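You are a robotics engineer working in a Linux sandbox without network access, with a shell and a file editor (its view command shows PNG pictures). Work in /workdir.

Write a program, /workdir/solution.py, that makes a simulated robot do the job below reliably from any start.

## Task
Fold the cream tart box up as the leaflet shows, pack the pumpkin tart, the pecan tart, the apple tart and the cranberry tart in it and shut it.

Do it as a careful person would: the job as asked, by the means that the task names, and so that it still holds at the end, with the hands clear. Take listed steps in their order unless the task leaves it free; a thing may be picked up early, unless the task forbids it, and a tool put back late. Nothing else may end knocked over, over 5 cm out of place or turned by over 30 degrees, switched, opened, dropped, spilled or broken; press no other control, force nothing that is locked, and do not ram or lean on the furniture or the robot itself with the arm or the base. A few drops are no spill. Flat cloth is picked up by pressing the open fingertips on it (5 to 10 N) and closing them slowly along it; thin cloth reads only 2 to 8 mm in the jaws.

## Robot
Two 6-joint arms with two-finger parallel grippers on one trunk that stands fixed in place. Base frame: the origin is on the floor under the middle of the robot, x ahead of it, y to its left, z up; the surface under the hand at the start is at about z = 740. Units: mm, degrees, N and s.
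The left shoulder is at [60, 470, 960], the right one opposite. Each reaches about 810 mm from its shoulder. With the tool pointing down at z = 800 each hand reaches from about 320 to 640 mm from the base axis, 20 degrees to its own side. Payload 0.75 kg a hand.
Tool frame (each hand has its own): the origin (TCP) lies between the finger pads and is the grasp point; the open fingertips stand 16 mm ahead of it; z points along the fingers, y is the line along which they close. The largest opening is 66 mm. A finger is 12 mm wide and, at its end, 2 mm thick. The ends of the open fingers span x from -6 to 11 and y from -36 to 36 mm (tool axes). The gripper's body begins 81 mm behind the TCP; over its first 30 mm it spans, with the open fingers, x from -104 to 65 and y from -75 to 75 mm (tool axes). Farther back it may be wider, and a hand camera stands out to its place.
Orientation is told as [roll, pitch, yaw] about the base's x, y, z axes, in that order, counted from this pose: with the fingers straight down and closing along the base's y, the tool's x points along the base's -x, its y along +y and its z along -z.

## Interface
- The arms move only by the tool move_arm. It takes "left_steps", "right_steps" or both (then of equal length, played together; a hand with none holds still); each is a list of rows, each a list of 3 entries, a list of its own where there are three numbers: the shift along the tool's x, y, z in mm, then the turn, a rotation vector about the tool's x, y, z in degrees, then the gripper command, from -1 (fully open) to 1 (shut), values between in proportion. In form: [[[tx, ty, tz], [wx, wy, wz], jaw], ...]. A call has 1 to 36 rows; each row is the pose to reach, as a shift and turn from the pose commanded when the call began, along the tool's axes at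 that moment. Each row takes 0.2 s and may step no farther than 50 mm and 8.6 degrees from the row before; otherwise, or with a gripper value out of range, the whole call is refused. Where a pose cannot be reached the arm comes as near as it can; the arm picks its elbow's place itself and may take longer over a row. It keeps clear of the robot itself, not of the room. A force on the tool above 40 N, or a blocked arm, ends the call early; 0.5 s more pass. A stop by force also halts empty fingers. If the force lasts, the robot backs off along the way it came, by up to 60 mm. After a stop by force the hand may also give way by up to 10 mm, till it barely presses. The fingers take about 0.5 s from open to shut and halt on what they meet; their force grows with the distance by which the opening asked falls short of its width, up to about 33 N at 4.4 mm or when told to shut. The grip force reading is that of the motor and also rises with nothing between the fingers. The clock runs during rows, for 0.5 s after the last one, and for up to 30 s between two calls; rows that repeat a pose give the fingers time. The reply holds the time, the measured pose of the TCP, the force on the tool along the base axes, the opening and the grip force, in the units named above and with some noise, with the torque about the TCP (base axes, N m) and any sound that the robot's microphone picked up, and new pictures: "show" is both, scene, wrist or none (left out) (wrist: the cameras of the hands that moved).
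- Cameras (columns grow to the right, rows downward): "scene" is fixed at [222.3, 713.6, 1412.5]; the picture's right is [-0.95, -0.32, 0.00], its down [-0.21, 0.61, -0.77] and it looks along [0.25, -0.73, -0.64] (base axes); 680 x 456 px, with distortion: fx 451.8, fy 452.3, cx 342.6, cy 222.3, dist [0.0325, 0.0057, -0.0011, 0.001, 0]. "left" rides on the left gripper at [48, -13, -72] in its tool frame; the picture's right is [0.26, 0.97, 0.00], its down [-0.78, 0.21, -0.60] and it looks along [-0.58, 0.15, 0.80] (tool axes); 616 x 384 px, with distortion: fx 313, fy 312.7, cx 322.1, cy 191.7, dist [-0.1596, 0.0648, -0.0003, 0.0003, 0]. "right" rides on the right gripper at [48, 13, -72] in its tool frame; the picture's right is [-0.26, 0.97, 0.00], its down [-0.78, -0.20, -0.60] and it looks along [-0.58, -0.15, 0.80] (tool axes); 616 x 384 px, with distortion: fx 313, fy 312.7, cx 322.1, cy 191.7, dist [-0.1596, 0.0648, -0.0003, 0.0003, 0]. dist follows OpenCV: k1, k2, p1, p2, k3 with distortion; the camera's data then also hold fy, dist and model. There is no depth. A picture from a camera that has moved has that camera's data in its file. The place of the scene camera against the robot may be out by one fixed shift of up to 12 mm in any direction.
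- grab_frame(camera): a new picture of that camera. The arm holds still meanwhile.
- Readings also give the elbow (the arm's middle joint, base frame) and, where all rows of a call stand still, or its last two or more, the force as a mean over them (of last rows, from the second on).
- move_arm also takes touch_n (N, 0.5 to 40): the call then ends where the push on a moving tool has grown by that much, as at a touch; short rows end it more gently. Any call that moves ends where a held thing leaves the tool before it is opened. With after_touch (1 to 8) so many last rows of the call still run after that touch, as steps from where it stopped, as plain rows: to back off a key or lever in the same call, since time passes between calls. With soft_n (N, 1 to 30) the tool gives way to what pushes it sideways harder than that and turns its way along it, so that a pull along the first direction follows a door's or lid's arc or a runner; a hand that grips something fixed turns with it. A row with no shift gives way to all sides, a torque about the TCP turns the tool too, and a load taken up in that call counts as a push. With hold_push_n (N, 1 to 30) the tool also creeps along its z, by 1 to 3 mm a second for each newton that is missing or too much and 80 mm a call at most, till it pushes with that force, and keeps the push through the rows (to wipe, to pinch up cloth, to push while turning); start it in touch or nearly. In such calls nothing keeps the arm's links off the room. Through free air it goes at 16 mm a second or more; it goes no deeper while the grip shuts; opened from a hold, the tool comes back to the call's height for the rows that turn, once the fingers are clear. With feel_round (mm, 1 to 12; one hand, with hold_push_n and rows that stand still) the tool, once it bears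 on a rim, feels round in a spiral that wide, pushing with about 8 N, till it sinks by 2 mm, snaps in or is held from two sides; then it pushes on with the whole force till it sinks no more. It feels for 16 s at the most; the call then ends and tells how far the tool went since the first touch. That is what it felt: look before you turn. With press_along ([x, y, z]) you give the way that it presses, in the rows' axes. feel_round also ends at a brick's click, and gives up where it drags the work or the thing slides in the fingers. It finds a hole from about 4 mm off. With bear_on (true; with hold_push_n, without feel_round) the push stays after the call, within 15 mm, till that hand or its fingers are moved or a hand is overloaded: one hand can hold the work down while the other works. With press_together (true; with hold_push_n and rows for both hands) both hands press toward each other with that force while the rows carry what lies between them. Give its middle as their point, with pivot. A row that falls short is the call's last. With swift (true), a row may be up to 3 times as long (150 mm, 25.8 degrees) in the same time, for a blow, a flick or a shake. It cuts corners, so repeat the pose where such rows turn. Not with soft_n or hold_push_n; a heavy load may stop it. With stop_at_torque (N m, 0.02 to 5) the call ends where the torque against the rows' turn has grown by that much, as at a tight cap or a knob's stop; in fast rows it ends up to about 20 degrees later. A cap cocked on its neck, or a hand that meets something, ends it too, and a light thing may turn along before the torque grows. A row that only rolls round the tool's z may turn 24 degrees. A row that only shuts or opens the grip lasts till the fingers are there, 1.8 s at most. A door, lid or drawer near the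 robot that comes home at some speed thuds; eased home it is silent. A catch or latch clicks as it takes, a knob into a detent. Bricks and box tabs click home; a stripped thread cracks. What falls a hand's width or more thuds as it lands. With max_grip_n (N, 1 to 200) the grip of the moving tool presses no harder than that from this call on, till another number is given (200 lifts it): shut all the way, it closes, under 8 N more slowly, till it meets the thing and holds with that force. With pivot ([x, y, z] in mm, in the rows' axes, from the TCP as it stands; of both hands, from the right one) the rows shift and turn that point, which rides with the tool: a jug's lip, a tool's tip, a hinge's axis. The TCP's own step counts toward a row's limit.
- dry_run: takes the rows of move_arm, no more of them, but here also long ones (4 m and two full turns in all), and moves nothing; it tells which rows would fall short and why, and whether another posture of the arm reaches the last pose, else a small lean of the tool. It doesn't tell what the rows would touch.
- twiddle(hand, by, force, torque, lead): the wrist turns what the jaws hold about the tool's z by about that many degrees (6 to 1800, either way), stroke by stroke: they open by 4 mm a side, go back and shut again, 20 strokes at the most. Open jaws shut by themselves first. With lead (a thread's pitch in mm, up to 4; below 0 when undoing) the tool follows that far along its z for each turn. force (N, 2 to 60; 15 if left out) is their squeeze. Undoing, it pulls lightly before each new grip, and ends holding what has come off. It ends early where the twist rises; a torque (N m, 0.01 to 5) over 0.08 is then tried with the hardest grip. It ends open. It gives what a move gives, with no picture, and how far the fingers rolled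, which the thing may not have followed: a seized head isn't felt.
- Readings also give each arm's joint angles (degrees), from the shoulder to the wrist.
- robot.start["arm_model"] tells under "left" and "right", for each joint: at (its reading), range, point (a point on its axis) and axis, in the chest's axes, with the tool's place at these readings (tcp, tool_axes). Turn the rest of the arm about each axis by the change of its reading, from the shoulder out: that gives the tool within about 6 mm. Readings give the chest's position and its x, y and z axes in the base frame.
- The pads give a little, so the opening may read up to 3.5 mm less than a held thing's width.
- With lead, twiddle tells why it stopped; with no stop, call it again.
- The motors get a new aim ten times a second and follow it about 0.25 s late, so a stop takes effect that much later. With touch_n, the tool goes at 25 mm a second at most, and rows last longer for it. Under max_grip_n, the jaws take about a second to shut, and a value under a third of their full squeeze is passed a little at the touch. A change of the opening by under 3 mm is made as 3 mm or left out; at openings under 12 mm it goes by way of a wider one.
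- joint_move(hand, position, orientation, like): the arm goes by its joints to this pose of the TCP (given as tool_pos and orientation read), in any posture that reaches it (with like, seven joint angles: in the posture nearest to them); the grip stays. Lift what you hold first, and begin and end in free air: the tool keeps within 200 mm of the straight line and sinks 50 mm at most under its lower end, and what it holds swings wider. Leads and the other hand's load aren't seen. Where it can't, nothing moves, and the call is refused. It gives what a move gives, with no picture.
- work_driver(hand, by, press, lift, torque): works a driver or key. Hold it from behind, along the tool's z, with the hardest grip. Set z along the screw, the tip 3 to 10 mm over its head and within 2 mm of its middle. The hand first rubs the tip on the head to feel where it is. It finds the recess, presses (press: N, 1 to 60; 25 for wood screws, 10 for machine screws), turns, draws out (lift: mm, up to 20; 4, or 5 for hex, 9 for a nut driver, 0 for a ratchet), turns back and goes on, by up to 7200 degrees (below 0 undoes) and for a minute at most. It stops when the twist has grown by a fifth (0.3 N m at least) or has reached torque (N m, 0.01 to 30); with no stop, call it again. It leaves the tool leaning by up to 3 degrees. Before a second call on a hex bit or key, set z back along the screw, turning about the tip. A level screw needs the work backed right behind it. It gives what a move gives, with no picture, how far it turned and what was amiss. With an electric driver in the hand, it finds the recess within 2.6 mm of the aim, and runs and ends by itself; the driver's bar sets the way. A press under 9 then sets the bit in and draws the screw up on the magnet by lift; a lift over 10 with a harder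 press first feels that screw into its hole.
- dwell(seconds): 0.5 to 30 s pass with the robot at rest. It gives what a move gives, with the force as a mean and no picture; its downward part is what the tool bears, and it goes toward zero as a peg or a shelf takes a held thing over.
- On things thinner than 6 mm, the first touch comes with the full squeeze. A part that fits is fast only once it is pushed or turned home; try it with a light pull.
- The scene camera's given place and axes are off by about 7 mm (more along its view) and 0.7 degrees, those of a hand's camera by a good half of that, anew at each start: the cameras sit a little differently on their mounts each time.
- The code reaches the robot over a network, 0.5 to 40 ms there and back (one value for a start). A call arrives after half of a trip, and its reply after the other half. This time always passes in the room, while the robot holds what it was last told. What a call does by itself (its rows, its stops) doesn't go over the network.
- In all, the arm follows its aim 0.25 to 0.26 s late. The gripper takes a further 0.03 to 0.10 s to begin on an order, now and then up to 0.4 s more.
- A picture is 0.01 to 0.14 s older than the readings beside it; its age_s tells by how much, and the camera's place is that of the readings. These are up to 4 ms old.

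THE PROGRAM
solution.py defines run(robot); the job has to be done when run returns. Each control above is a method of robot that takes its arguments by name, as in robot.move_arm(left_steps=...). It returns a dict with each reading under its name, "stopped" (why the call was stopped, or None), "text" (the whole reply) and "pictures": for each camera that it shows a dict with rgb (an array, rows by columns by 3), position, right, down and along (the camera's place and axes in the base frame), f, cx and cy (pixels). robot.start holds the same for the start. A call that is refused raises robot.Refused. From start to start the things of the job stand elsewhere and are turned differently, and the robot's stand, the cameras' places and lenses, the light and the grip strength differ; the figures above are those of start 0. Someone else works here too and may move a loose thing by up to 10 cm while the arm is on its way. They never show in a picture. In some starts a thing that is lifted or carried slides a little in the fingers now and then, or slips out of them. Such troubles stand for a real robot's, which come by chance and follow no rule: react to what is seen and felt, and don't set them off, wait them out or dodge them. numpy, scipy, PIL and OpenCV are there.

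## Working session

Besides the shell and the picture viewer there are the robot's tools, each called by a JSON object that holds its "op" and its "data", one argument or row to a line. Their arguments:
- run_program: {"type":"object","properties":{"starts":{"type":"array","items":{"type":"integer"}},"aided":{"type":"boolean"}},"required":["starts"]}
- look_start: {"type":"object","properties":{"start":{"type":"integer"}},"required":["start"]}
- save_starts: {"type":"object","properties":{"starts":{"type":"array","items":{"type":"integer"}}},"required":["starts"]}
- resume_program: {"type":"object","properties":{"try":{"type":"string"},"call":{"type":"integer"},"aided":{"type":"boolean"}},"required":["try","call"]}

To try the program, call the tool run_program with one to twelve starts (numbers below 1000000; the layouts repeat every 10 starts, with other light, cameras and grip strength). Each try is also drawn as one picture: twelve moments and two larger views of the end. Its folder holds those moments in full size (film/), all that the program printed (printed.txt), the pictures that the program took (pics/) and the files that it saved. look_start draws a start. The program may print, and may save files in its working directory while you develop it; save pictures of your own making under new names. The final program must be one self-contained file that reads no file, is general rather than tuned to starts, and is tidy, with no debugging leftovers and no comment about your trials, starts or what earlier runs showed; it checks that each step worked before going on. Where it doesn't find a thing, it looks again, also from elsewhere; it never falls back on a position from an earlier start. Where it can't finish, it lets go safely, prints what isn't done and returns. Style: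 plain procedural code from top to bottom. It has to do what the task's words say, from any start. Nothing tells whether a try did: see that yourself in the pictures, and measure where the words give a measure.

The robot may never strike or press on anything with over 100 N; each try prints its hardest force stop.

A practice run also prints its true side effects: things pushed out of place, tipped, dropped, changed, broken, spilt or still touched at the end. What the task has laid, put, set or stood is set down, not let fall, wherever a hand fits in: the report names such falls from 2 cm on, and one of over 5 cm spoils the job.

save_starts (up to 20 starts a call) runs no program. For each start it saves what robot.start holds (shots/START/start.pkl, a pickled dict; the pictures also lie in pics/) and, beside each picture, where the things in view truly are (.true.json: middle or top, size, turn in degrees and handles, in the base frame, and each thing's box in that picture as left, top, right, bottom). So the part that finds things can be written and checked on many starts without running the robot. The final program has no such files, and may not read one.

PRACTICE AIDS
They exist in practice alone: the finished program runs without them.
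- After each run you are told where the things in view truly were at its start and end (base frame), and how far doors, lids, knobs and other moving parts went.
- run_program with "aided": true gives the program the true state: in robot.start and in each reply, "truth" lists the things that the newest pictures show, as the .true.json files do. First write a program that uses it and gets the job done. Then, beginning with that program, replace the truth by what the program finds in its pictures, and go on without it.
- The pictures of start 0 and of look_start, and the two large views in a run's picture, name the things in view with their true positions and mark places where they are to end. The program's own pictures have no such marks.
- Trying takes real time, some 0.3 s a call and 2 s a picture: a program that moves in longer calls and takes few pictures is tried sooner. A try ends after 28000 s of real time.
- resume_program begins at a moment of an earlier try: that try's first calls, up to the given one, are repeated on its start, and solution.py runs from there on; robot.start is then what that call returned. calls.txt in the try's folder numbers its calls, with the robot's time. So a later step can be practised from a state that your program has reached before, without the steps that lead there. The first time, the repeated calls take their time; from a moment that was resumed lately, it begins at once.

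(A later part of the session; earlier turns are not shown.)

```bash
cd /workdir; cat src/d_find.py
```

```text
# ---------------------------------------------------------------- finding things on the table

CELL = 6.0
GRID = np.stack(np.meshgrid(np.arange(0, 1000, CELL), np.arange(-700, 800, CELL), indexing='ij'), -1)
BOARD_TOP = 12.0


def at_height(points, height):
    return np.concatenate([points, np.full(points.shape[:-1] + (1,), TABLE + height)], -1)


def colours(view):
    """The picture's colours as logarithms over the colour that the table has in it."""
    if not hasattr(view, 'colours'):
        camera, points = camera_pose(view, state()), at_height(GRID[45:125:2, 40:200:2].reshape(-1, 2), 0)
        logs = np.log(cv2.GaussianBlur(view.rgb, (0, 0), 0.8) + 5)
        seen = pick_pixels(logs, project(view, camera, points))[in_sight(view, camera, points)]
        table = np.log([105, 73, 55])
        for reach in (0.5, 0.35, 0.25, 0.25):
            away = seen - table
            near = (np.abs(away[:, 1]) < reach) & (np.ptp(away, axis=1) < reach / 2)
            table = np.median(seen[near], 0) if near.sum() > 20 else table
        view.colours = (logs - table).astype(np.float32)
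    return view.colours


def not_robot(c):
    return (c[..., 0] > -0.3) | (c[..., 2] - c[..., 0] < 0.3)


def like_card(c):
    return np.clip((c[..., 2] - 0.55) / 0.2, -1, 1) * not_robot(c)


def like_board(c):
    tests = (c[..., 1] - 0.35, 2 * (c[..., 1] - c[..., 2] - 0.03), 2 * (c[..., 0] - c[..., 1] + 0.22))
    return np.clip(np.min(tests, 0) / 0.08, -1, 1) * not_robot(c)


def like_table(c):
    wood = (np.abs(c[..., 1] + 0.1) < 0.5) & (np.abs(c[..., 0] - c[..., 1]) < 0.09) & (np.abs(c[..., 2] - c[..., 1]) < 0.12)
    return np.where(wood, 1.0, -1.0) * not_robot(c)


def plan_view(views, likeness, height, behind=()):
    """What the views show at this height above the table: for each cell, from -1 (unlike) to 1 (like)."""
    points, total, count = at_height(GRID, height), 0, 0
    for view in views:
        camera = camera_pose(view, state())
        value = pick_pixels(likeness(colours(view)), project(view, camera, points)) * in_sight(view, camera, points, behind)
        total, count = total + value, count + np.abs(value)
    return (total / (count + 0.5)).astype(np.float32)


def search(views, likeness, points, weights, yaws, near=None, keep_off=()):
    """Places (x, y, yaw) where weighted points of a thing suit the views best, with their scores."""
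    level = np.round(points[:, 2] / 20).astype(int)
    layers = {k: plan_view(views, likeness, points[level == k, 2].mean()) for k in set(level)}
    scores = np.zeros((len(yaws),) + GRID.shape[:2], np.float32)
    for score, yaw in zip(scores, yaws):
        cells = np.round((points @ turn(Z, yaw).T)[:, :2] / CELL).astype(int)
        for k, layer in layers.items():
            corner = np.minimum(cells[level == k].min(0), 0)
            kernel = np.zeros(np.maximum(cells[level == k].max(0), 0) - corner + 1, np.float32)
            np.add.at(kernel, tuple((cells[level == k] - corner).T), weights[level == k] / np.abs(weights).sum())
            score += cv2.filter2D(layer, -1, kernel, anchor=(int(-corner[1]), int(-corner[0])), borderType=cv2.BORDER_CONSTANT)
    if near is not None:
        scores[:, np.linalg.norm(GRID - near[:2], axis=-1) > 180] = -1
    scores[:, distance(at_height(GRID, 0), keep_off) < 0] = -1
    found = []
    for _ in range(3):
        k, i, j = np.unravel_index(scores.argmax(), scores.shape)
        found.append((np.r_[GRID[i, j], yaws[k]], scores[k, i, j]))
        scores[max(k - 3, 0):k + 4, max(i - 4, 0):i + 5, max(j - 4, 0):j + 5] = -1
    return found


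def lattice(xs, ys, zs=(0,)):
    return np.stack(np.meshgrid(xs, ys, zs), -1).reshape(-1, 3).astype(float)


def card_points(angles, spacing):
    """Points all over the card, in the box's frame."""
    flat, points = lattice(np.arange(-126, 127, spacing), np.arange(-183, 328, spacing)), []
    for (R, t), panel in zip(folded(angles).values(), PANELS.values()):
        inward = np.cross(Z, np.roll(panel.outline, -1, 0) - panel.outline)
        points.append(t + flat[(flat @ inward.T >= (panel.outline * inward).sum(1)).all(1)] @ R.T)
    return np.vstack(points)


def search_box(views, yaws, near=None):
    card, ground = card_points(job.angles, 9), lattice(np.arange(-210, 211, 6), np.arange(-260, 400, 6))
    away = (np.linalg.norm(ground[:, None, :2] - card[:, :2], axis=-1) - 0.4 * card[:, 2]).min(1)
    ring = ground[(away > 10) & (away < 28)]
    weights = np.r_[np.full(len(card), 1 / len(card)), np.full(len(ring), -1 / len(ring))]
    return search(views, like_card, np.vstack([card, ring]), weights, yaws, near)


def search_leaflet(views):
    """The leaflet is a sheet that leans back from the middle of its lower edge."""
    def sheet(xs, ups):
        return lattice(xs, ups) @ turn(X, 63).T

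    paper = sheet(np.arange(-200, 201, 10), (8, 45, 90, 135, 180, 225))
    around = np.vstack([lattice(np.arange(-230, 231, 10), (-10, -18)), sheet((-245, -235, -225, 225, 235, 245), np.arange(0, 140, 15))])
    weights = np.r_[np.full(len(paper), 1 / len(paper)), np.full(len(around), -1 / len(around))]
    blank = [(R, middle, half + [0, 0, 5]) for R, middle, half in box_blocks()]
    return search(views, like_card, np.vstack([paper, around]), weights, np.arange(-150, 1, 5), keep_off=blank)[0]


def search_board(views, near=None):
    points = lattice(np.arange(-105, 106, 5), np.arange(-120, 121, 5), (BOARD_TOP,))
    outside = (np.abs(points[:, :2]) - [85, 100]).max(1)
    weights = 1.0 * ((outside < -2) & (outside > -18)) - 0.8 * (outside > 4)
    return search(views, like_board, points, weights, np.arange(-90, 90, 3), near)[0]


def search_table_edge(views, covered):
    """The table's near edge as the direction across it and its distance from the base."""
    wood = plan_view(views, like_table, 0, covered)
    near = np.linalg.norm(GRID - [300, 50], axis=-1) < 480
    best = (-np.inf, None, None)
    for angle in np.arange(-70, 71):
        inward = turn(Z, angle)[:, 0]
        bins = np.clip(GRID[near] @ inward[:2] / CELL, 0, 199).astype(int)
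        score = np.correlate(np.bincount(bins, wood[near], 200), np.r_[-np.ones(8), np.ones(8)], 'valid')[15:70]
        best = max(best, (score.max(), inward, (score.argmax() + 23) * CELL), key=lambda found: found[0])
    return best[1:]


# ---------------------------------------------------------------- looking

VIEW_AXES = np.array([turn(turn(Z, heading)[:, 0], lean) @ turn(Z, roll) @ DOWN for roll in range(0, 360, 30)
                      for lean in (0, 15, 30) for heading in range(0, 360 if lean else 1, 45)])


def viewpoints(hand, target, distances):
    """Joint angles, in free air, from which the hand's camera has the target in the open part of its picture."""
    view = job.first_views[hand]
    offsets = [view.place + d * unit(view.axes @ [0, -0.2, 1]) for d in distances]
    p = np.concatenate([target - VIEW_AXES @ offset for offset in offsets])
    q, room = inverse(hand, p, np.tile(VIEW_AXES, (len(offsets), 1, 1)))
    q = q[0][(room[0] > 12) & (p[:, 2] > TABLE + 100)]
    return q[air(hand, q, other=False) > 45]


def imagine(hand, q):
    """The view that the hand would have at these joint angles, with the other arm parked."""
    view = SimpleNamespace(**vars(job.first_views[hand]))
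    view.read, view.slip = q - arm[hand].offset, np.zeros(6)
    view.balls = arm_balls(OTHER[hand], parked(OTHER[hand]), OPEN)
    return view


def information(view, x):
    edges = outline_in(view, x)
    rates = np.einsum('ni,nij->nj', edges.way, pixel_rates(view, x, edges))
    H = (rates.T * np.where(edges.crisp, 0.3, 0.03)) @ rates
    return H[:-6, :-6] - H[:-6, -6:] @ np.linalg.solve(H[-6:, -6:] + np.diag(1 / SLIP ** 2), H[-6:, :-6])


def telling_views(hands, targets, distances, spread, count):
    """One viewpoint after another, each the one that adds most to what the earlier ones tell."""
    x, choices, random = state(), [], np.random.default_rng(job.looks)
    job.looks += 1
    for hand in hands:
        qs = np.vstack([viewpoints(hand, target, distances) for target in targets])
        choices += [(hand, q, information(imagine(hand, q), x) * np.outer(spread, spread)) for q in random.permutation(qs)[:count]]
    known = np.eye(len(x))
    while choices:
        gains = [np.linalg.slogdet(known + H)[1] - np.abs(q - joints(hand)).max() / 150 for hand, q, H in choices]
        hand, q, H = choices.pop(int(np.argmax(gains)))
        try:
            view = photo_from(hand, q)
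        except (Trouble, job.robot.Refused):
            continue
        known += H
        yield view


def park(hand):
    if np.abs(joints(hand) - parked(hand)).max() > 8:
        travel(hand, parked(hand))


def photo_from(hand, q):
    park(OTHER[hand])
    travel(hand, q)
    return still_photo(hand)


def still_photo(hand):
    grip(hand, OPEN) if arm[hand].width < OPEN else None
    wait(0.5)
    return photo(hand)


def on_table(point):
    Q, t = frame(job.pose)
    return t + Q @ point


def share(views, x, without=()):
    """Number of edge points that the views bear out, and their share of those expected."""
    found, expected = sum(agreement(view, x, without).sum(1) for view in views)
    return found, found / (expected + 1)


def line_up(view, x, spans):
    """Turn and shift the camera of one view until it agrees with the flat blank; says whether it does."""
    view.slip, tries = np.zeros(6), []
    for guess in slide_outline(view, x, [-3, -2, -1], spans, (0.7, 0.7, 2)):
        view.slip = np.r_[0, 0, 0, guess]
        refine([view], x, x, 0 * x, (12, 8, 5, 3), slip=[12, 12, 12, 5, 5, 5])
        tries.append((merit([view], x), view.slip))
        view.slip = np.zeros(6)
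    view.slip = max(tries, key=lambda t: t[0])[1]
    found, part = share([view], x)
    return found > 40 and part > 0.6


def calibrate(blank_spread=(25, 25, 4)):
    """Fit both arms' errors and the blank's place to pictures of the flat blank."""
    prior, spread = state(), np.zeros(len(state()))
    spread[POSE] = blank_spread
    for hand in HANDS:
        prior[FIXES[hand]], spread[FIXES[hand]] = 0, [1, 0.5, 0.5, 2, 2, 3, 7, 2, 2, 3, 3, 4, 0.3, 0.3, 0.3]
    x, views = state(), []
    for hand in HANDS:
        wanted, misses = np.zeros(len(x)), 0
        wanted[FIXES[hand]] = spread[FIXES[hand]]
        for view in telling_views([hand], [on_table([0, y, 0]) for y in (-30, 80)], (240, 320), wanted, 120):
            if line_up(view, x, (9, 9, 8)):
                views.append(view)
                x, _ = refine(views, x, prior, spread, (4, 4))
                adopt(x)
            else:
                misses += 1
            if misses > 3 or sum(v.camera == hand for v in views) == 9:
                break
        if sum(v.camera == hand for v in views) < 9:
            return None
    x, _ = refine(views, x, prior, spread, (3, 3))
    if min(share([view], x)[1] for view in views) < 0.5 or max(np.abs(view.slip / SLIP).max() for view in views) > 6:
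        return None
    adopt(x)
    for hand in HANDS:
        arm[hand].offset, arm[hand].shift, arm[hand].mount = np.split(x[FIXES[hand]], [6, 9])
        arm[hand].q = joints(hand)
        arm[hand].p, arm[hand].R = measured(hand)
    return views


def overview():
    views = []
    for hand in HANDS:
        for y in (-30, 260):
            qs = viewpoints(hand, np.array([460, -MIRROR[hand] * y, TABLE]), (430,))
            qs = qs[forward(hand, qs)[0][:, 0] < 400]
            views.append(photo_from(hand, qs[np.abs(qs - parked(hand)).sum(1).argmin()]))
    park(hand)
    return views + [photo('scene')]


def leaflet_blocks(pose):
    Q, t = frame(pose)
    return [block(Q @ turn(X, 63), t, (-215, 0, -10), (215, 300, 4)), block(Q, t, (-215, 0, 0), (215, 195, 20))]


def board_block(pose):
    return block(*frame(pose), (-87, -102, 0), (87, 102, 36))


def survey(views):
    """Find the blank, the leaflet, the board and the table's edge, and calibrate the arms."""
    for _ in range(4):
        views = views + overview()
        job.pose = search_box(views, np.arange(-180, 180, 4))[0][0]
        job.room = [PLATFORM] + leaflet_blocks(search_leaflet(views)[0])
        close = calibrate()
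        if close:
            break
        views = []
    else:
        raise Trouble('the flat blank was not found')
    views = close + views
    leaflet, job.board = leaflet_blocks(search_leaflet(views)[0]), search_board(views)[0]
    job.fixed = [PLATFORM] + leaflet
    job.room = job.fixed + [board_block(job.board)]
    job.edge = search_table_edge(views, [(R, middle, half + 5) for R, middle, half in job.room[1:] + box_blocks()])


def box_spread(ranges, moved):
    spread = np.zeros(len(state()))
    spread[POSE] = moved, moved, moved / 2
    spread[ANGLES] = [np.ptp(ranges[name]) / 3 if name in ranges else 2.5 * (job.angles[name] != 0) for name in HINGES]
    return spread


def place_box(views, prior, ranges, wide):
    """Fit the box's place by the panels whose hinges are known."""
    spread, starts = box_spread({}, 15), [prior]
    if wide:
        for pose, _ in search_box(views, prior[2] + np.arange(-44, 45, 4), prior):
            starts.append(np.r_[pose, prior[3:]])
    best = (-np.inf, prior)
    for start in starts:
        for view in views:
            view.slip = np.zeros(6)
        view = max(views, key=lambda v: outline_in(v, start, ranges).crisp.sum())
        guesses = slide_outline(view, start, [0, 1, 2], (20, 20, 9), (2, 2, 1.5), ranges)
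        for guess in [np.zeros(3)] + guesses:
            x = np.r_[start[POSE] + guess, start[3:]]
            x, _ = refine(views, x, x, spread, (6, 4, 3), ranges)
            best = max(best, (merit(views, x, ranges), x), key=lambda found: found[0])
    return best[1]


def fit_box(views, ranges, wide=False):
    """The state that suits the views, with the hinges named in ranges sought between their limits."""
    prior, spread = state(), box_spread(ranges, 15)
    beam, todo = [place_box(views, prior, ranges, wide)], [name for name in HINGES if name in ranges]
    prior[POSE] = beam[0][POSE]
    for view in views:
        view.slip = np.zeros(6)
    while todo:
        name, tries = todo.pop(0), []
        k, values = ANGLES.start + HINGES.index(name), np.arange(ranges[name][0], ranges[name][1] + 1, 3.0)
        if name == 'wall top':
            continue
        for x in beam:
            trial = np.tile(x, (len(values), 1))
            trial[:, k] = values
            if name == 'inner wall':
                trial[:, k - 1] = np.clip(values * 0.5 + 0.5 * (prior[k - 1] - prior[k]), -10, 90)
                trial[:, k] -= trial[:, k - 1]
            score = np.array([merit(views, t, todo, 3) for t in trial])
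            for _ in range(2):
                i = score.argmax()
                t, _ = refine(views, trial[i], prior, spread, (4, 3), todo)
                tries.append((merit(views, t, todo) - ((t[k] - prior[k]) / spread[k]) ** 2 / 2, t))
                score[max(i - 2, 0):i + 3] = -np.inf
        tries.sort(key=lambda found: -found[0])
        beam = [t for m, t in tries[:2] if m == tries[0][0] or (m > tries[0][0] - 8 and np.abs(t - tries[0][1]).max() > 4)]
    return refine(views, beam[0], prior, spread, (3, 2))


def look(ranges=None, wide=False):
    """Look at the box from as many sides as it takes to know its place and the hinges named in ranges."""
    ranges, views = ranges or {}, []
    moving = [name for name in HINGES if set(lineage(name)) & set(ranges)] or ['floor']
    places = folded(job.angles)
    middle = np.mean([places[name][1] + places[name][0] @ PANELS[name].outline.mean(0) for name in moving], 0)
    targets = [on_table(middle * t) for t in (0.3, 0.8)]
    for view in telling_views(HANDS, targets, (330,) if wide else (250, 310), box_spread(ranges, 5), 30):
        views.append(view)
        if len(views) < 2:
            continue
        x, unsure = fit_box(views, ranges, wide)
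        found, expected = sum(agreement(v, x) for v in views)
        shown = all(found[k] >= 0.45 * expected[k] - 2 for k in range(len(PANELS)))
        if found.sum() > 80 and found.sum() > 0.65 * expected.sum() and (shown or len(views) > 3) and unsure[:2].max() < 1:
            adopt(x)
            return views
        wide = wide or found.sum() < 0.5 * expected.sum()
        if len(views) == 5:
            break
    raise Trouble('the box is not where or as it should be')


def glance(hand):
    """Check from where the hand hovers that the box is still there, and correct its place a little."""
    view, prior = still_photo(hand), state()
    x, _ = refine([view], prior, prior, box_spread({}, 2), (7, 4, 3))
    found, expected = agreement(view, x).sum(1)
    if found < 0.5 * expected - 5 or np.abs(x - prior)[POSE].max() > 8:
        raise Trouble('the box has moved')
    if found > 25:
        job.pose = x[POSE]
```

```bash
cd /workdir; cat src/e_plan.py src/f_steps.py
```

```text
# ---------------------------------------------------------------- laying out a step in the box's frame

ENOUGH = 18.0               # room to spare beyond this counts no more
HOVER = 90.0                # height of the fingertips before and after a step


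def shape(angles, changes=()):
    """The box with some hinges changed: where its panels are, and the blocks that they fill."""
    angles = {**angles, **dict(changes)}
    key = tuple(round(float(angles[name]), 1) for name in HINGES)
    if key not in job.cache:
        job.cache[key] = SimpleNamespace(angles=angles, places=folded(angles), blocks=dict(zip(PANELS, panel_blocks(angles))))
    return job.cache[key]


def hinge_frame(box, name):
    """A hinge's middle, the way out across it, its axis and the normal of the panel that bears it."""
    panel = PANELS[name]
    R, t = box.places[panel.parent]
    return t + R @ panel.hinge, R @ panel.outward, R @ panel.axis, R[:, 2]


def astride(hinge, out, along, flip):
    """Axes of a hand that closes across a hinge and leans outward and along it; finger flip is the outer one."""
    _, outward, axis, normal = hinge
    return turn(axis, -out) @ turn(outward, along) @ tool_axes(-normal, flip * outward)


def standing(R, width, side, point):
    """The TCP's place when this fingertip stands on the point."""
    tips = finger_points(width, side)
    lowest = (tips[tips[:, 2] == 16] @ R[2]).min()
    return np.r_[(point - R @ fingertip(width, side))[:2], point[2] - lowest]


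def touching(box, name, flat, R, width, side):
    """The TCP's place when this finger lies against a panel's outside, its tip over a point of the flat blank."""
    (Q, t), outline = box.places[name], PANELS[name].outline[:, :2]
    local = (finger_points(width, side) - fingertip(width, side)) @ R.T @ Q + [*flat, 0]
    over = ((local[:, :2] >= outline.min(0) - 0.5) & (local[:, :2] <= outline.max(0) + 0.5)).all(1)
    return t + Q @ [*flat, -CARD - local[over, 2].max(initial=0)] - R @ fingertip(width, side)


def spot(p, R, width, box, touches=(), force=NO_FORCE):
    """A waypoint, with the box as it is then and the panels that the fingers may touch."""
    return p, R, width, force, box, touches


def raised(point, height=HOVER):
    p, R, width, _, box, touches = point
    return spot(p + Z * max(0, height - (p + 16 * R[:, 2])[2]), R, width, box, touches)


def slack(way):
    """The same waypoints without a push."""
    return [(p, R, width, NO_FORCE) for p, R, width, *_ in way]


def option(cost, way, **more):
    return SimpleNamespace(cost=cost, way=way, clear=None, **more)


def clearance(choice, things=()):
    """Room between the hand and the table and those parts of the box that it is not to touch."""
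    if choice.clear is None:
        choice.clear = ENOUGH
        for p, R, width, _, box, touches in choice.way:
            body, fingers = HAND_POINTS @ R.T + p, finger_points(width)[::2] @ R.T + p
            apart = [b for name, b in box.blocks.items() if name not in touches and name != 'floor']
            choice.clear = min(choice.clear, body[:, 2].min(), distance(body, [*box.blocks.values(), *things]).min(),
                               3 * distance(fingers, [*apart, *things]).min())
            if choice.clear < 0:
                break
    return choice.clear


def placed(way, pose=None):
    Q, t = frame(job.pose if pose is None else pose)
    return [(t + Q @ p, Q @ R, width, Q @ force) for p, R, width, force, *_ in way]


def go(hand, way, **options):
    move(hand, placed(way), **options)


def table_depth(points):
    return points @ job.edge[0] - job.edge[1]


def reach_room(hand, choices, poses, room, stride=1):
    """For each place of the box and each choice: the room to the arm's limits and to the things around."""
    keys = sorted({*range(0, len(choices[0].way), stride), len(choices[0].way) - 1})
    P, R, width = (np.array([[c.way[k][i] for k in keys] for c in choices]) for i in range(3))
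    tips = P[:, :, None] + np.stack([16 * R[..., 2] + s * width[..., None] / 2 * R[..., 1] for s in (-1, 1)], 2)
    balls = np.concatenate([P[:, :, None] + HAND_BALLS[[0, 4, 7, 9, 10], :3] @ np.swapaxes(R, -1, -2), tips], 2)
    radii = np.r_[HAND_BALLS[[0, 4, 7, 9, 10], 3], 5, 5]
    rooms, postures = np.zeros((2, len(poses), len(choices)))
    for i, (Q, t) in enumerate(zip(*frame(poses))):
        q, free = inverse(hand, t + P @ Q.T, Q @ R)
        free = np.where(np.abs(np.diff(q, axis=2)).max((2, 3), initial=0) > 110, -99, free.min(2)) - [[0], [1]]
        free, postures[i] = np.minimum(free.max(0), ENOUGH), np.minimum(free, ENOUGH - np.array([[0], [1]])).argmax(0)
        points = t + balls[free > 0] @ Q.T
        near = (distance(points, room) - radii).min((1, 2)) - 5
        borne = np.where(points[:, :, -2:, 2] < TABLE + 7, table_depth(points[:, :, -2:]), 99).min((1, 2))
        free[free > 0] = np.minimum(free[free > 0], np.minimum(near, borne))
        rooms[i] = free
    return rooms, postures.astype(int)


def swept(way):
    balls = [hand_balls(p, R, width) for p, R, width, *_ in way]
    return [np.concatenate(part) for part in zip(*balls)]


def hold_choices(spots, boxes):
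    """Ways to press the shut fingers on the floor while the box goes through these shapes."""
    choices = []
    blocks = [b for box in boxes for name, b in box.blocks.items() if name != 'floor' and b[1][2] > 4]
    for (k, (x, y)), lean, roll in itertools.product(enumerate(spots), (12, 26, 40), (0, 90, 180, 270)):
        for heading in range(0, 360, 30):
            R = turn(Z, heading) @ turn(Y, lean) @ turn(Z, roll) @ DOWN
            down = spot(standing(R, 0, 0, np.array([x, y, 2 * CARD])), R, 0, boxes[0])
            choices.append(option(1.5 * k + lean / 15, [raised(down), down]))
    middles, radii = (np.array(part) for part in zip(*[hand_balls(*c.way[1][:3]) for c in choices]))
    for choice, gap in zip(choices, (distance(middles, blocks) - radii).min(1)):
        choice.clear = min(2 * gap, ENOUGH)
    return [c for c in choices if c.clear > 0]


def task(work, helps=(), boxes=None, hands=HANDS, things=(), shared=0):
    """The choices for the working hand and for the one that helps, with the gaps between them."""
    work = [c for c in work if clearance(c, things) > 0]
    if not work:
        raise Trouble('the fingers have no room')
    if boxes is None:
        boxes = list({id(point[4]): point[4] for point in work[0].way}.values())
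    gaps = None
    if helps:
        helps = [c for c in (helps if hasattr(helps[0], 'way') else hold_choices(helps, boxes[::2] + boxes[-1:])) if clearance(c) > 0]
        if not helps:
            raise Trouble('the helping hand has no room')
        middles, radii = zip(*[swept(c.way[shared:]) for c in helps])
        gaps = np.array([ball_gap((np.array(middles), radii[0]), swept(c.way[::2] + c.way[-1:])) for c in work])
    return SimpleNamespace(work=work, helps=helps, gaps=gaps, boxes=boxes, hands=hands)


def standing_room(boxes, poses, room):
    """Room between the box and the things around it, and how far it is from hanging over the table's edge."""
    Q, t = frame(poses)
    points = np.vstack([t0 + np.linspace(panel.outline, np.roll(panel.outline, -1, 0), 4, endpoint=False).reshape(-1, 3) @ R.T
                        for box in boxes for (R, t0), panel in zip(box.places.values(), PANELS.values())])
    _, kept = np.unique(np.round(points / 14), axis=0, return_index=True)
    return np.minimum(distance(t[:, None] + points[kept] @ np.swapaxes(Q, 1, 2), room).min(1), table_depth(t) - 65)


def rate(plan, poses, stride=1):
    """For each place of the box the score of each hand's choices: room to spare, less their cost."""
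    scores = {}
    for hand in plan.hands:
        room, posture = reach_room(hand, plan.work, poses, job.room, stride)
        room = np.minimum(room, [c.clear for c in plan.work])
        score = np.where(room > 0, room - [c.cost for c in plan.work], -99)[..., None]
        help_posture = None
        if plan.helps:
            live = (room > 0).any(1)
            helped, help_posture = np.zeros((2, len(poses), len(plan.helps)), int)
            if live.any():
                helped[live], help_posture[live] = reach_room(OTHER[hand], plan.helps, poses[live], job.room, stride)
            helped = np.minimum(helped, [c.clear for c in plan.helps]).astype(np.float32)
            pair = np.minimum(helped[:, None], (plan.gaps - 2).astype(np.float32))
            extra = np.where(pair > 0, (pair - ENOUGH) / 2 - np.float32([c.cost for c in plan.helps]), -99)
            score = score + (extra if stride == 1 else extra.max(2, keepdims=True))
        scores[hand] = (score, posture, help_posture)
    return scores


def joints_along(hand, way, posture):
    return inverse(hand, *(np.array(part) for part in list(zip(*placed(way)))[:2]))[0][posture]


def choose(plan):
    """The hand, its way and the helping hand's way that suit the box's present place best."""
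    ranked = []
    for hand, (score, posture, help_posture) in rate(plan, job.pose[None]).items():
        for k in np.argsort(-score[0], axis=None)[:60]:
            i, j = np.unravel_index(k, score[0].shape)
            if score[0, i, j] > -40:
                ranked.append((score[0, i, j], hand, i, j, posture[0, i], plan.helps and help_posture[0, j]))
    for _, hand, i, j, posture, help_posture in sorted(ranked, key=lambda r: -r[0]):
        work, other = plan.work[i], OTHER[hand]
        chosen = SimpleNamespace(**vars(work), hand=hand, posture=posture, help=None, help_posture=help_posture)
        if not plan.helps:
            return chosen
        chosen.help = plan.helps[j].way
        mine = arm_balls(hand, joints_along(hand, work.way, posture), 0)
        theirs = arm_balls(other, joints_along(other, chosen.help, help_posture)[-1], 0)
        if min(ball_gap((mine[0][:, -5:], mine[1][-5:]), theirs).min(), ball_gap(mine, (theirs[0][-5:], theirs[1][-5:])).min()) > 10:
            return chosen
    raise Trouble('no hand reaches')


def hover(hand, way, posture):
    travel(hand, joints_along(hand, way[:1], posture)[0])


def get_ready(chosen):
    """Bring the working hand over its start and have the other one hold the box down."""
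    hand, other = chosen.hand, OTHER[chosen.hand]
    if chosen.help is None:
        park(other)
    hover(hand, chosen.way, chosen.posture)
    if chosen.help:
        job.holder = hand
        hover(other, chosen.help, chosen.help_posture)
        job.holder = other
        glance(other)
        p, R, *_ = chosen.help[-1]
        go(other, [chosen.help[0], (p + 15 * Z, R, 0, NO_FORCE)], step=30)
        go(other, [(p + 2 * Z, R, 0, NO_FORCE), (p, R, 0, -25 * Z)], step=8, rest=1, newtons=7)
    glance(hand)
    grip(hand, chosen.way[0][2])


def lift_off(hand, height=HOVER, back=0.0):
    """Ease the push, draw the fingers back and raise them, leaning toward the shoulder if the arm is too short."""
    a = arm[hand]
    if a.force.any():
        move(hand, [(None, None, None, NO_FORCE)], newtons=13)
    p = a.p - back * a.R[:, 2]
    up = max(0, TABLE + height - (p + 16 * a.R[:, 2])[2])
    tops = [p + up * (Z + k * unit((SHOULDER[hand] - p) * [1, 1, 0])) for k in (0, 0.2, 0.4, 0.7, 1)]
    top = next((top for top in tops if nearest_joints(hand, top, a.R, a.q)[1] > 0), tops[0])
    move(hand, [(p,), (top,)], step=30)


def let_go():
    if job.holder:
        lift_off(job.holder)
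    job.holder = None


# ---------------------------------------------------------------- the folds

LEANS = (0, -12, 12, -24, 24, -36, 36)
FLIPS = (1, -1)


def family(name):
    return tuple(other for other in PANELS if name in lineage(other))


def free_edge(name):
    """How far a panel reaches out from its hinge."""
    panel = PANELS[name]
    return ((panel.outline - panel.hinge) @ panel.outward).max()


def plan_pick(angles, name):
    """A panel that lies flat is nipped by its cut edge, with the other finger inside its hinge, and levered up."""
    box = shape(angles, {hinge: 0 for hinge in lineage(name)})
    hinge, choices = hinge_frame(box, name), []
    flat = [other for other, (R, _) in box.places.items() if R[2, 2] > 0.9]
    twists = (50, 44, 38) if name == 'inner wall' else (34,)
    for offset, twist, along, flip in itertools.product((0, -30, 30) if name in SIDES else (0,), twists, LEANS[:5], FLIPS):
        def at(out, width, force=NO_FORCE, offset=offset, along=along, flip=flip):
            R = astride(hinge, out, along, flip)
            inner = hinge[0] + offset * hinge[2] + (free_edge(name) - 30 - width / 2) * hinge[1] + CARD * Z
            return spot(standing(R, width, -flip, inner), R, width, box, flat, force)
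        way = [raised(at(3, OPEN)), at(3, OPEN), at(-twist / 2, 58), at(-twist, 56), raised(at(8 - twist, 62))]
        choices.append(option(abs(offset) / 20 + abs(along) / 3 + (twists[0] - twist) / 3, way, at=at, twist=twist, axis=hinge[2]))
    return task(choices)


def pick(name):
    chosen = choose(plan_pick(job.angles, name))
    hand, press, tilt = chosen.hand, -26 * Z, 3.2
    get_ready(chosen)

    def lean(out, width, jaws=None, **options):
        p, R, *_ = chosen.at(out, width)
        go(hand, [(p, R, width if jaws is None else jaws, press)], **options)

    p, R, *_ = chosen.at(tilt, OPEN)
    go(hand, [(p + 15 * Z, R, OPEN, NO_FORCE)], step=30)
    go(hand, [(p + 3 * Z, R, OPEN, NO_FORCE)], step=8)
    lean(tilt, OPEN, rest=1)
    while tilt > 0:
        torque = job.reply[hand + '_wrist_torque'] @ frame(job.pose)[0] @ chosen.axis
        if torque < -0.25:
            break
        tilt -= 0.3 + 0.8 * max(torque, 0)
        lean(tilt, OPEN)
    for twist in (13, chosen.twist):
        move(hand, [(None, None, 0)], max_grip_n=10)
        width = opening(hand)
        lean(-twist, width, 0, degrees=3.5, rest=2)
        if twist == 13:
            lean(-8, width, 0, degrees=3)
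            lean(-3, OPEN, degrees=3)
            lean(tilt, OPEN, degrees=3)
    wait(2)
    lean(8 - twist, width, 0, degrees=4)
    move(hand, [(None, None, min(OPEN, width + 8), NO_FORCE)], max_grip_n=200, newtons=13)
    lift_off(hand)


def fold_over(chosen, first, seconds, back, step=8):
    """Come down to the start, push the panel over, hold it there to set the crease, and let it spring back."""
    hand, way = chosen.hand, chosen.way
    get_ready(chosen)
    go(hand, [raised(way[1], 16)], step=30)
    go(hand, way[1:first], step=6, rest=1)
    go(hand, way[first:-1], step=step, rest=2)
    wait(seconds)
    go(hand, slack(way[-3:-3 - back:-1]), step=14, newtons=8)


def plan_side(angles, name, top=156):
    """The outer finger slides under the side and pushes it up and well over."""
    box, s, start = shape(angles), PANELS[name].outward[0], angles[name]
    hinge, choices = hinge_frame(box, name), []
    stages = [(0, 60), (0, 45), (22, 42), (35, 40), (50, 39), (65, 38)] if start < 40 else [(start - 20, 38), (start - 5, 38)]
    stages += [(angle, 38) for angle in (80, 95, 110, 122, 134, 143, 151) if start < angle < top - 2] + [(top, 38)]
    for y, out, along, flip in itertools.product((-40, 40), (30, 22), LEANS, FLIPS):
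        R, way = astride(hinge, out, along, flip), []
        for angle, reach in stages:
            now, flat = shape(angles, {name: max(angle, start) if start < 40 else angle}), (s * (81.5 + reach), y)
            p = touching(now, name, flat, R, OPEN, flip) if angle else standing(R, OPEN, flip, np.array([*flat, 0.5]))
            push = np.interp(angle, [0, 50, 135, 143, 151, 160], [0, 5, 6.5, 10, 16, 20]) * (angle > start)
            way.append(spot(p, R, OPEN, now, family(name) + ('front wall', 'back wall'), push * now.places[name][0][:, 2]))
        choices.append(option(abs(along) / 6 + (30 - out) / 2, [raised(way[0])] + way + [raised(way[len(way) // 2])]))
    return task(choices, [(s * x, t * y) for x, y in ((10, 45), (-15, 50), (-35, 55)) for t in (1, -1)])


def fold_side(name, top):
    chosen = choose(plan_side(job.angles, name, top))
    fold_over(chosen, 3, 8, 7)
    lift_off(chosen.hand)


def plan_ear(angles, name, top=153):
    """The outer finger sweeps the ear round, in front of the floor and on toward the side."""
    panel, box, start = PANELS[name], shape(angles), angles[name]
    s, t, hinge, choices = np.sign(panel.hinge[0]), panel.outward[1], hinge_frame(box, panel.parent), []
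    for lean, tilt, yaw, flip in itertools.product((28, 20, 12, 4, 36), (8, 0, -8, -16), (0, 20), FLIPS):
        R, way = turn(-t * X, lean) @ turn(Z, yaw * s * t) @ astride(hinge, tilt, 0, flip), []
        for angle in (start - 20, *np.linspace(start + 5, top, 9)):
            now = shape(angles, {name: angle, panel.parent: max(angles[panel.parent], 82 * (0 < angle < 110))})
            push = np.clip(angle / 35, 0, 2.5) * (angle > start) * now.places[name][0][:, 2]
            way.append(spot(touching(now, name, (s * 103, t * 124), R, 34, flip), R, 34, now, (name, 'front wall', 'back wall'), push))
        choices.append(option(abs(lean - 28) / 4 + (8 - tilt) / 2 + yaw / 20, [raised(way[0])] + way + [raised(way[5])]))
    return task(choices, [(s * x, t * y) for x, y in ((20, -20), (0, -35), (-25, -40), (-30, 0))])


def fold_ear(name, top):
    chosen = choose(plan_ear(job.angles, name, top))
    fold_over(chosen, 2, 3, 4, step=10)
    lift_off(chosen.hand)


FRONT_HOLDS = ((0, 15), (0, 35), (-25, 30), (25, 30))


def plan_raise(angles, _=None):
    """A finger slides under the inner wall and brings the whole front up against the ears."""
    hinge, start, choices = hinge_frame(shape(angles), 'front wall'), [angles[name] for name in FRONT], []
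    stages = [(None, 62, 0), (None, 44, 0), ((8, 10, 5), 42, 1), ((22, 15, 10), 40, 2), ((42, 20, 15), 38, 3),
              ((64, 22, 18), 36, 3), ((82, 25, 20), 36, 4), ((88, 35, 25), 36, 4), ((89, 42, 28), 36, 5), ((89, 48, 30), 36, 5)]
    for out, along, flip in itertools.product((30, 22), LEANS[:5], FLIPS):
        R, way = astride(hinge, out, along, flip), []
        for bends, reach, push in stages:
            now, flat = shape(angles, zip(FRONT, np.maximum(bends or 0, start))), (0, -138.7 - reach)
            p = touching(now, 'inner wall', flat, R, 30, flip) if bends else standing(R, 30, flip, np.array([*flat, 0.5]))
            way.append(spot(p, R, 30, now, FRONT + FRONT_EARS, push * now.places['inner wall'][0][:, 2]))
        choices.append(option(abs(along) / 6 + (30 - out) / 2, [raised(way[0])] + way + [raised(way[5], 130)]))
    return task(choices, FRONT_HOLDS)


def raise_front():
    chosen = choose(plan_raise(job.angles))
    fold_over(chosen, 3, 3, 4)
    lift_off(chosen.hand, 130)


def plan_roll(angles, _=None):
    """One finger rolls the inner wall over the ears and down, while the other comes to back the front wall."""
    hinge, choices = hinge_frame(shape(angles), 'front wall'), []
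    middle, outward = hinge[:2]
    wall, top, inner = (angles[name] for name in FRONT)
    # hinge angles, lean, the outer finger's place inside the hinge, push inward and down, slide from the edge
    stages = [((wall - 12, top - 3, inner - 3), 20, None, 0, 0, 0), ((wall, top, inner), 20, None, 0, 0, 0),
              ((max(wall, 75), top + 2, inner + 1), 20, None, 1, 0.5, 0), ((87, top + 5, inner + 2), 20, None, 1.5, 1, 0)]
    stages += [((a, max(b, top + 5), max(c, inner + 2)), *rest) for (a, b, c), *rest in (
        ((89, 46, 16), 20, None, 1.5, 2, 0), ((88, 51, 24), 20, None, 0.5, 3, 1), ((85, 54, 32), 20, -14, 0, 3, 1),
        ((83, 57, 42), 20, -11, -0.5, 3, 2), ((83, 60, 54), 20, -9, -1, 3, 3), ((85, 66, 64), 15, -6, -1, 3, 6),
        ((87, 74, 72), 8, -4, -1, 2, 9), ((89, 82, 80), 2, -3, -1, 1, 11))]
    for scale, along, flip in itertools.product((1, 0.7), LEANS, FLIPS):
        way = []
        for bends, out, outer, inward, down, slid in stages:
            R, now, flat = astride(hinge, out * scale, along, flip), shape(angles, zip(FRONT, bends)), (0, -181.7 + slid)
            Q, t = now.places['inner wall']
            inside = (middle - t - Q @ [*flat, -CARD]) @ outward
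            width = OPEN if outer is None else np.clip((inside - outer) / abs(R[:, 1] @ outward), 12, OPEN)
            p = touching(now, 'inner wall', flat, R, width, -flip)
            way.append(spot(p, R, width, now, FRONT + FRONT_EARS, -inward * outward - down * Z))
        choices.append(option(abs(along) / 6 + (1 - scale) * 20, [raised(way[0], 130)] + way + [raised(way[-1])]))
    return task(choices, FRONT_HOLDS)


def lock_front(hand):
    """With the doubled wall in the jaws, rock it about the outer fingertip until the tabs click into the floor."""
    grip(hand, 0, rest=2, max_grip_n=200)
    _, outward, axis, _ = (frame(job.pose)[0] @ v for v in hinge_frame(shape(job.angles), 'front wall'))
    p, R = measured(hand)
    side, clicks = np.sign(R[:, 1] @ outward), job.clicks
    pivot, now = p + R @ fingertip(opening(hand), side), 0
    arm[hand].p, arm[hand].R, arm[hand].force = p, R, NO_FORCE
    strokes = [(200, 5), (200, 10), (200, 15), (200, 8), (200, 0), (200, -8)]
    strokes += [(newtons, out) for newtons in (20, 14, 10, 20, 14, 7) for out in (0, 7, 0)]
    for newtons, out in strokes:
        Q = turn(axis, -out) @ R
        move(hand, [(pivot - Q @ fingertip(opening(hand), side), Q)], degrees=2, rest=1, max_grip_n=newtons)
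        if job.clicks > clicks + 1:
            break
    move(hand, [(pivot - R @ fingertip(opening(hand), side), R)], degrees=2, max_grip_n=200)
    grip(hand, 35, rest=2)
    return job.clicks > clicks


def roll_front():
    chosen = choose(plan_roll(job.angles))
    hand, way = chosen.hand, chosen.way
    get_ready(chosen)
    go(hand, way[1:2])
    go(hand, way[2:5], step=6, degrees=3)
    for point in way[5:-1]:
        go(hand, [point], step=6, degrees=3)
    job.locked = lock_front(hand)
    lift_off(hand, back=40)


LID_HOLDS = ((0, 10), (0, -20), (-25, -20), (25, -20))


def plan_lift(angles, _=None):
    """A finger slides under the flap and swings the lid up until the back wall stands."""
    hinge, start, choices = hinge_frame(shape(angles), 'back wall'), [angles[name] for name in LID], []
    stages = [(None, 56, 1), (None, 33, 1), ((4, 0, 0), 26, 1), ((12, 1, 0), 22, 1), ((25, 4, 0), 20, 1), ((40, 7, 0), 20, 1),
              ((55, 12, 0), 22, 1), ((70, 18, 0), 24, 0.9), ((82, 26, 0), 24, 0.8), ((90, 34, 0), 24, 0.8)]
    for out, along, flip in itertools.product((45, 38), LEANS, FLIPS):
        way = []
        for bends, reach, scale in stages:
            R, now, flat = astride(hinge, out * scale, along, flip), shape(angles, zip(LID, np.maximum(bends or 0, start))), (0, 286 + reach)
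            p = touching(now, 'lid flap', flat, R, 40, flip) if bends else standing(R, 40, flip, np.array([*flat, 0.5]))
            way.append(spot(p, R, 40, now, LID + WINGS))
        p, R, *rest = way[5]
        choices.append(option(abs(along) / 6 + (45 - out) / 2, [raised(way[0])] + way + [(p - 45 * R[:, 2], R, *rest)]))
    return task(choices, LID_HOLDS)


def lift_lid():
    chosen = choose(plan_lift(job.angles))
    fold_over(chosen, 3, 3, 4, step=14)
    go(chosen.hand, chosen.way[-1:])


def clamp_way(angles, name, stages, flat, pointing, flip, touches):
    """The way of a hand that takes a panel by its faces and carries it through the stages."""
    way = []
    for back, width, changes in [(55, 30, stages[0]), (0, 30, stages[0])] + [(0, 0, s) for s in stages[1:]] + [(50, 25, stages[4])]:
        now = shape(angles, changes)
        Q, t = now.places[name]
        R = Q @ tool_axes(pointing, flip * Z)
        way.append(spot(t + Q @ [*flat, 0] - R @ [2.5, 0, 16 + back], R, width, now, touches))
    return way


def plan_wing(angles, name, top=160):
    s, choices = PANELS[name].outward[0], []
    stages = [{name: angle} for angle in np.linspace(angles[name], top, 9)]
    for (k, slant), flip in itertools.product(enumerate((34, 40, 28, 20)), FLIPS):
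        way = clamp_way(angles, name, stages, (s * 110.7, 254), turn(Z, -s * slant) @ -Y, flip, (name, 'lid', 'lid flap'))
        choices.append(option(3 * k, way))
    return task(choices, LID_HOLDS)


def plan_flap(angles, name='lid flap', top=125):
    start, choices = np.array([angles[hinge] for hinge in LID]), []
    for slant, flip, wall in itertools.product((0, 15, -15, 30, -30, 45, -45), FLIPS, (40, 25, 10)):
        stages = [dict(zip(LID, bends)) for bends in np.linspace(start, (wall, 10, top), 9)]
        way = clamp_way(angles, name, stages, (0, 306), turn(Z, slant) @ -Y, flip, (name,))
        choices.append(option(abs(slant) / 5 + (40 - wall) / 5, way))
    return task(choices, LID_HOLDS)


def clamp_fold(plan):
    chosen = choose(plan)
    hand, way = chosen.hand, chosen.way
    get_ready(chosen)
    go(hand, way[:2], step=14)
    grip(hand, 0, rest=1)
    go(hand, way[2:-1], step=12, rest=1)
    wait(3)
    go(hand, way[-3:4:-1], step=14)
    grip(hand, 25)
    go(hand, way[-1:])
```

```bash
cd /workdir; cat dev.py tail_survey.py off.py m.py o.sh; grep -n "^def " lib4.py | tail -60
```

```text
# development wrapper: logs all calls; not part of the final program
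import sys, pickle, copy, time, traceback, numpy as np
np.set_printoptions(suppress=True,precision=1,linewidth=170)
class Proxy:
    def __init__(s,robot,G,n=0):
        s.r=robot; s.G=G; s.start=robot.start; s.Refused=robot.Refused; s.n=n; s.tag=''; s.things={}; s.fresh=set()
        s.f=open('log.pkl','wb'); s.note(robot.start,'start',{}); s.t0=time.time()
    def note(s,r,name,kw):
        if r.get('truth'):
            s.fresh={t['name'] for t in r['truth']}
            for t in r['truth']: s.things[t['name']]=t
        job=s.G['job']; d=dict(n=s.n,call=name,kw=kw,tag=s.tag,r=r)
        if r.get('pictures'): d['job']=s.snap(); d['things']=copy.deepcopy(s.things)
        pickle.dump(d,s.f); s.f.flush()
    def snap(s):
        return copy.deepcopy(({k:v for k,v in vars(s.G['job']).items() if k not in ('robot','reply','cache')},{h:vars(a) for h,a in s.G['arm'].items()}))
    def mark(s,name):
        pickle.dump(dict(n=s.n,call='mark',tag=name,job=s.snap(),things=copy.deepcopy(s.things),r={}),s.f); s.f.flush()
    def __getattr__(s,name):
        def call(**kw):
            r=getattr(s.r,name)(**kw); s.n+=1; s.note(r,name,kw); return r
        return call
def load(run):
    import glob
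    if isinstance(run,int): run=glob.glob(f'/workdir/runs/{run:03d}_*')[0]
    out=[]
    with open(run+'/log.pkl','rb') as f:
        while True:
            try: out.append(pickle.load(f))
            except EOFError: return out
def restore(G,d):
    from types import SimpleNamespace
    j,a=copy.deepcopy(d['job']); vars(G['job']).update(j); G['job'].cache={}
    for h in a: G['arm'][h]=SimpleNamespace(**a[h])
def guarded(f,G):
    def run(robot):
        sys.stdout=open('out.txt','w',buffering=1)
        t=time.time(); c=time.process_time(); P=Proxy(robot,G)
        try: f(P)
        except Exception: traceback.print_exc(file=sys.stdout)
        print('calls',P.n,'robot s',G['job'].reply['time_s'],'real s %.0f cpu %.0f'%(time.time()-t,time.process_time()-c),time.strftime('%H:%M:%S',time.gmtime(t)))
    return run

import sys; sys.path.insert(0,'/workdir')
import dev
def begin(robot):
    job.robot, job.reply, job.clicks, job.slips, job.holder, job.pose = robot, robot.start, 0, 0, None, None
    job.angles=dict.fromkeys(PANELS,0.); job.room=[PLATFORM]
    for h in HANDS:
        arm[h]=SimpleNamespace(offset=np.zeros(6),shift=np.zeros(3),width=OPEN); take_up(h)
        pic=robot.start['pictures'][h]; p,R=forward(h,read_joints(h))
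        U,_,V=np.linalg.svd(np.column_stack([pic['right'],pic['down'],pic['along']]))
        arm[h].mount=((pic['position']-p)@R,R.T@U@V)
def aimed(h,target,R,dist,row=-.26):
    c,C=arm[h].mount
    return np.asarray(target)-R@(c+dist*unit(C@[0,row,1]))
def survey(robot):
    begin(robot)
    b=robot.things['cream tart box']; job.pose=np.array([*b['centre'][:2],b['yaw']],float); Q,t=frame(job.pose)
    job.room.append(block(np.eye(3),np.zeros(3),(600,-600,740),(900,600,1010)))
    for h in HANDS:
        travel(OTHER[h],parked(OTHER[h])); s=-MIRROR[h]
        robot.tag='over'
        for y,lean in ((130,15),(60,40)):
            R=turn(Y,-lean)@turn(X,-s*10)@DOWN; q,room=inverse(h,np.array([300+lean*1.5,s*y,1060.]),R); print(room)
            travel(h,q[0]); job.reply=dict(job.reply); robot.grab_frame(camera=h)
        Qs=[]
        for roll,(lean,az),dist,v in itertools.product(range(0,360,30),[(0,0)]+[(28,a) for a in range(0,360,45)],(240,320),(0,90)):
            R=turn(turn(Z,az)[:,0],lean)@turn(Z,roll)@DOWN; p=aimed(h,t+Q@[0,v,0],R,dist,-.15)
            q,room=inverse(h,p,R)
            if room[0]>20 and p[2]>TABLE+110: Qs.append(q[0])
        Qs=np.array(Qs); Qs=Qs[air(h,Qs)>40]; print(len(Qs))
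        W=np.array([3,3,2,1.5,2,.7]); ch=[Qs[np.abs((Qs-np.median(Qs,0))*W).sum(1).argmin()]]
        while len(ch)<13: ch.append(Qs[np.linalg.norm((Qs[:,None]-np.array(ch))*W,axis=2).min(1).argmax()])
        robot.tag='cal'
        while ch:
            q=ch.pop(int(np.argmin([np.abs(c-joints(h)).max() for c in ch])))
            try: travel(h,q)
            except (Trouble,robot.Refused) as e: print('skip',e); continue
            print(h,q,np.round(joints(h)-q,2),job.reply['time_s']); robot.grab_frame(camera=h)
    travel(h,parked(h)); robot.grab_frame(camera='scene')
run=dev.guarded(survey,globals())
import numpy as np, cv2, dev, glob, pickle, time, copy
import main as M
from main import *
from mont import mont
def fresh():
    job.pose=None; job.angles=dict.fromkeys(PANELS,0.); job.room=[PLATFORM]; job.packed=[]; job.holder=None; job.cache={}
    for h in HANDS: arm[h]=SimpleNamespace(offset=np.zeros(6),shift=np.zeros(3),mount=np.zeros(6),width=OPEN)
def views_of(L,pred=lambda d:True):
    out=[]
    for d in L:
        if 'left_tool_pos' in d['r']: job.reply=d['r']
        for c,p in (d['r'].get('pictures') or {}).items():
            if pred(d): v=make_view(c,p); v.d=d; out.append(v)
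    return out
def draw(v,x,without=(),k=1,label=''):
    im=cv2.resize(np.ascontiguousarray(v.rgb[...,::-1]).astype(np.uint8),None,fx=k,fy=k,interpolation=cv2.INTER_CUBIC)
    e=outline_in(v,x,without); o,c=seek_edges(v,e,2)
    for p,cl,cr in zip(e.pixels,c,e.crisp): cv2.circle(im,tuple(np.round(((p+.5)*k-.5)*8).astype(int)),int(8*(1+k/3)),((0,200,0) if cr else (255,128,0)) if cl>.5 else ((0,0,255) if cr else (255,0,255)),-1,cv2.LINE_AA,3)
    cv2.putText(im,f"{v.d['n'] if hasattr(v,'d') else ''} {label}",(5,22),0,.7,(0,255,255),2)
    return im
def truepose(L):
    for d in L:
        for t in d['r'].get('truth') or []:
            if t['name']=='cream tart box': return np.array([*t['centre'][:2],t['yaw']],float)
import sys,cv2,glob,numpy as np,dev
from mont import mont
# m.py run cols scale [call numbers | tags]
run=glob.glob(f'runs/{sys.argv[1]}*')[0]; cols=int(sys.argv[2]); scale=float(sys.argv[3]); rest=sys.argv[4:]; ims=[]
for d in dev.load(run):
    for c,p in (d['r'].get('pictures') or {}).items():
        if not rest or str(d['n']) in rest or d['tag'] in rest or any('-' in x and int(x.split('-')[0])<=d['n']<=int(x.split('-')[1]) for x in rest):
            im=np.ascontiguousarray(p['rgb'][...,::-1]); cv2.putText(im,f"{d['n']} {c} {d['tag']}",(5,22),0,.8,(0,255,255),2); ims.append(im)
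mont(ims,cols,scale=scale); print(len(ims))
#!/bin/bash
r=$(ls -d /workdir/runs/* | tail -1); echo $r; cat $r/out.txt
26:def arm_margin(h,p,R,near=None):
30:def judge(h,way,others=(),floor=True):
44:def why(h,way,others):
53:def best(options,tag=''):
63:def swept(h,way): return [s for p,R,w,*_ in way+[(above(h,*x[:2]),*x[1:]) for x in (way[0],way[-1])] for s in hand_solids(h,p,R,w)]
64:def hinge_frame(name,ang=None):
67:def across(o,a,n,out,along,flip):
71:def rest_on(R,w,side,P):
75:def touch(name,ang,flat,R,w,side,face=-1):
83:def rise(h,z=TABLE+110,back=0):
89:def above(h,p,R,z=TABLE+110):
95:def park(h):
97:def clear(h,p,R):
100:def enter(h,p,R,w,z=TABLE+110):
104:def plan_hold(h,way_of_other,spots,skip=()):
114:def hold(h,p,R,N=25):
116:def let_go(h):
120:def pick(name,width,spots,hands=HANDS,top=32,tilt=2.7,N=10,gap0=63):
143:def plan_side(name,top,hands=HANDS):
157:def fold_side(name,top=132,hands=HANDS):
166:def plan_ear(name,top,hands=HANDS):
178:def do_ear(h,way,wait=3):
182:def carry(name,goal,hands=HANDS,spots=(0,-40,40),depth=28):
198:def plan_raise(hands=HANDS):
209:def raise_front(h,way):
214:def plan_roll(hands=HANDS):
227:def roll_front(h,way):
235:def plan_roll(hands=HANDS):
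245:def roll_front(h,way):
251:def plan_roll(hands=HANDS,r=43):
263:def plan_side(name,top,hands=HANDS):
279:def fold_side(name,top=132,hands=HANDS,wait=8):
288:def fly(h,p,R,z=TABLE+110):
296:def enter(h,p,R,w,z=TABLE+110):
298:def nudge(name,hands):
302:def plan_lift(hands=HANDS):
312:def lift_lid(h,way):
317:def carry_front(goal,h='right',depth=30):
329:def clamp_way(name,states,flat,z,flip,skip):
336:def plan_wing(name,top,h='left'):
341:def plan_flap(top,h='left'):
346:def clamp_fold(h,way,wait=3):
351:def plan_lift(hands=HANDS):
361:def plan_ear(name,top,hands=HANDS):
373:def do_ear(h,way,wait=3):
376:def plan_wing(name,top,h='left',psis=(32,38,26),r=33,v=254):
382:def clamp_fold(h,way,wait=3):
387:def on_face(name,ang,v,off=0,u=0):
389:def straddle(wall,Pa,Pb,along,flip):
392:def plan_shut():
417:def J(way): return [(p,R,jaw_of(w)) for p,R,w,*_ in way]
418:def shut(rear,front):
435:def tart_gap(P,c,r=26,hh=10):
438:def disc_solids(c): return [solid(rz(a),np.array(c,float),(-24,-11,-10),(24,11,10)) for a in (0,45,90,135)]
439:def tart_pose(c,az,lean,low=1):
441:def plan_tart(c,others,slots,placed,h='right'):
452:def pack(h='right',N=4):
460:def tuck(along=0,flip=-1):
479:def plan_shut():
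503:def shut(rear,front):
```

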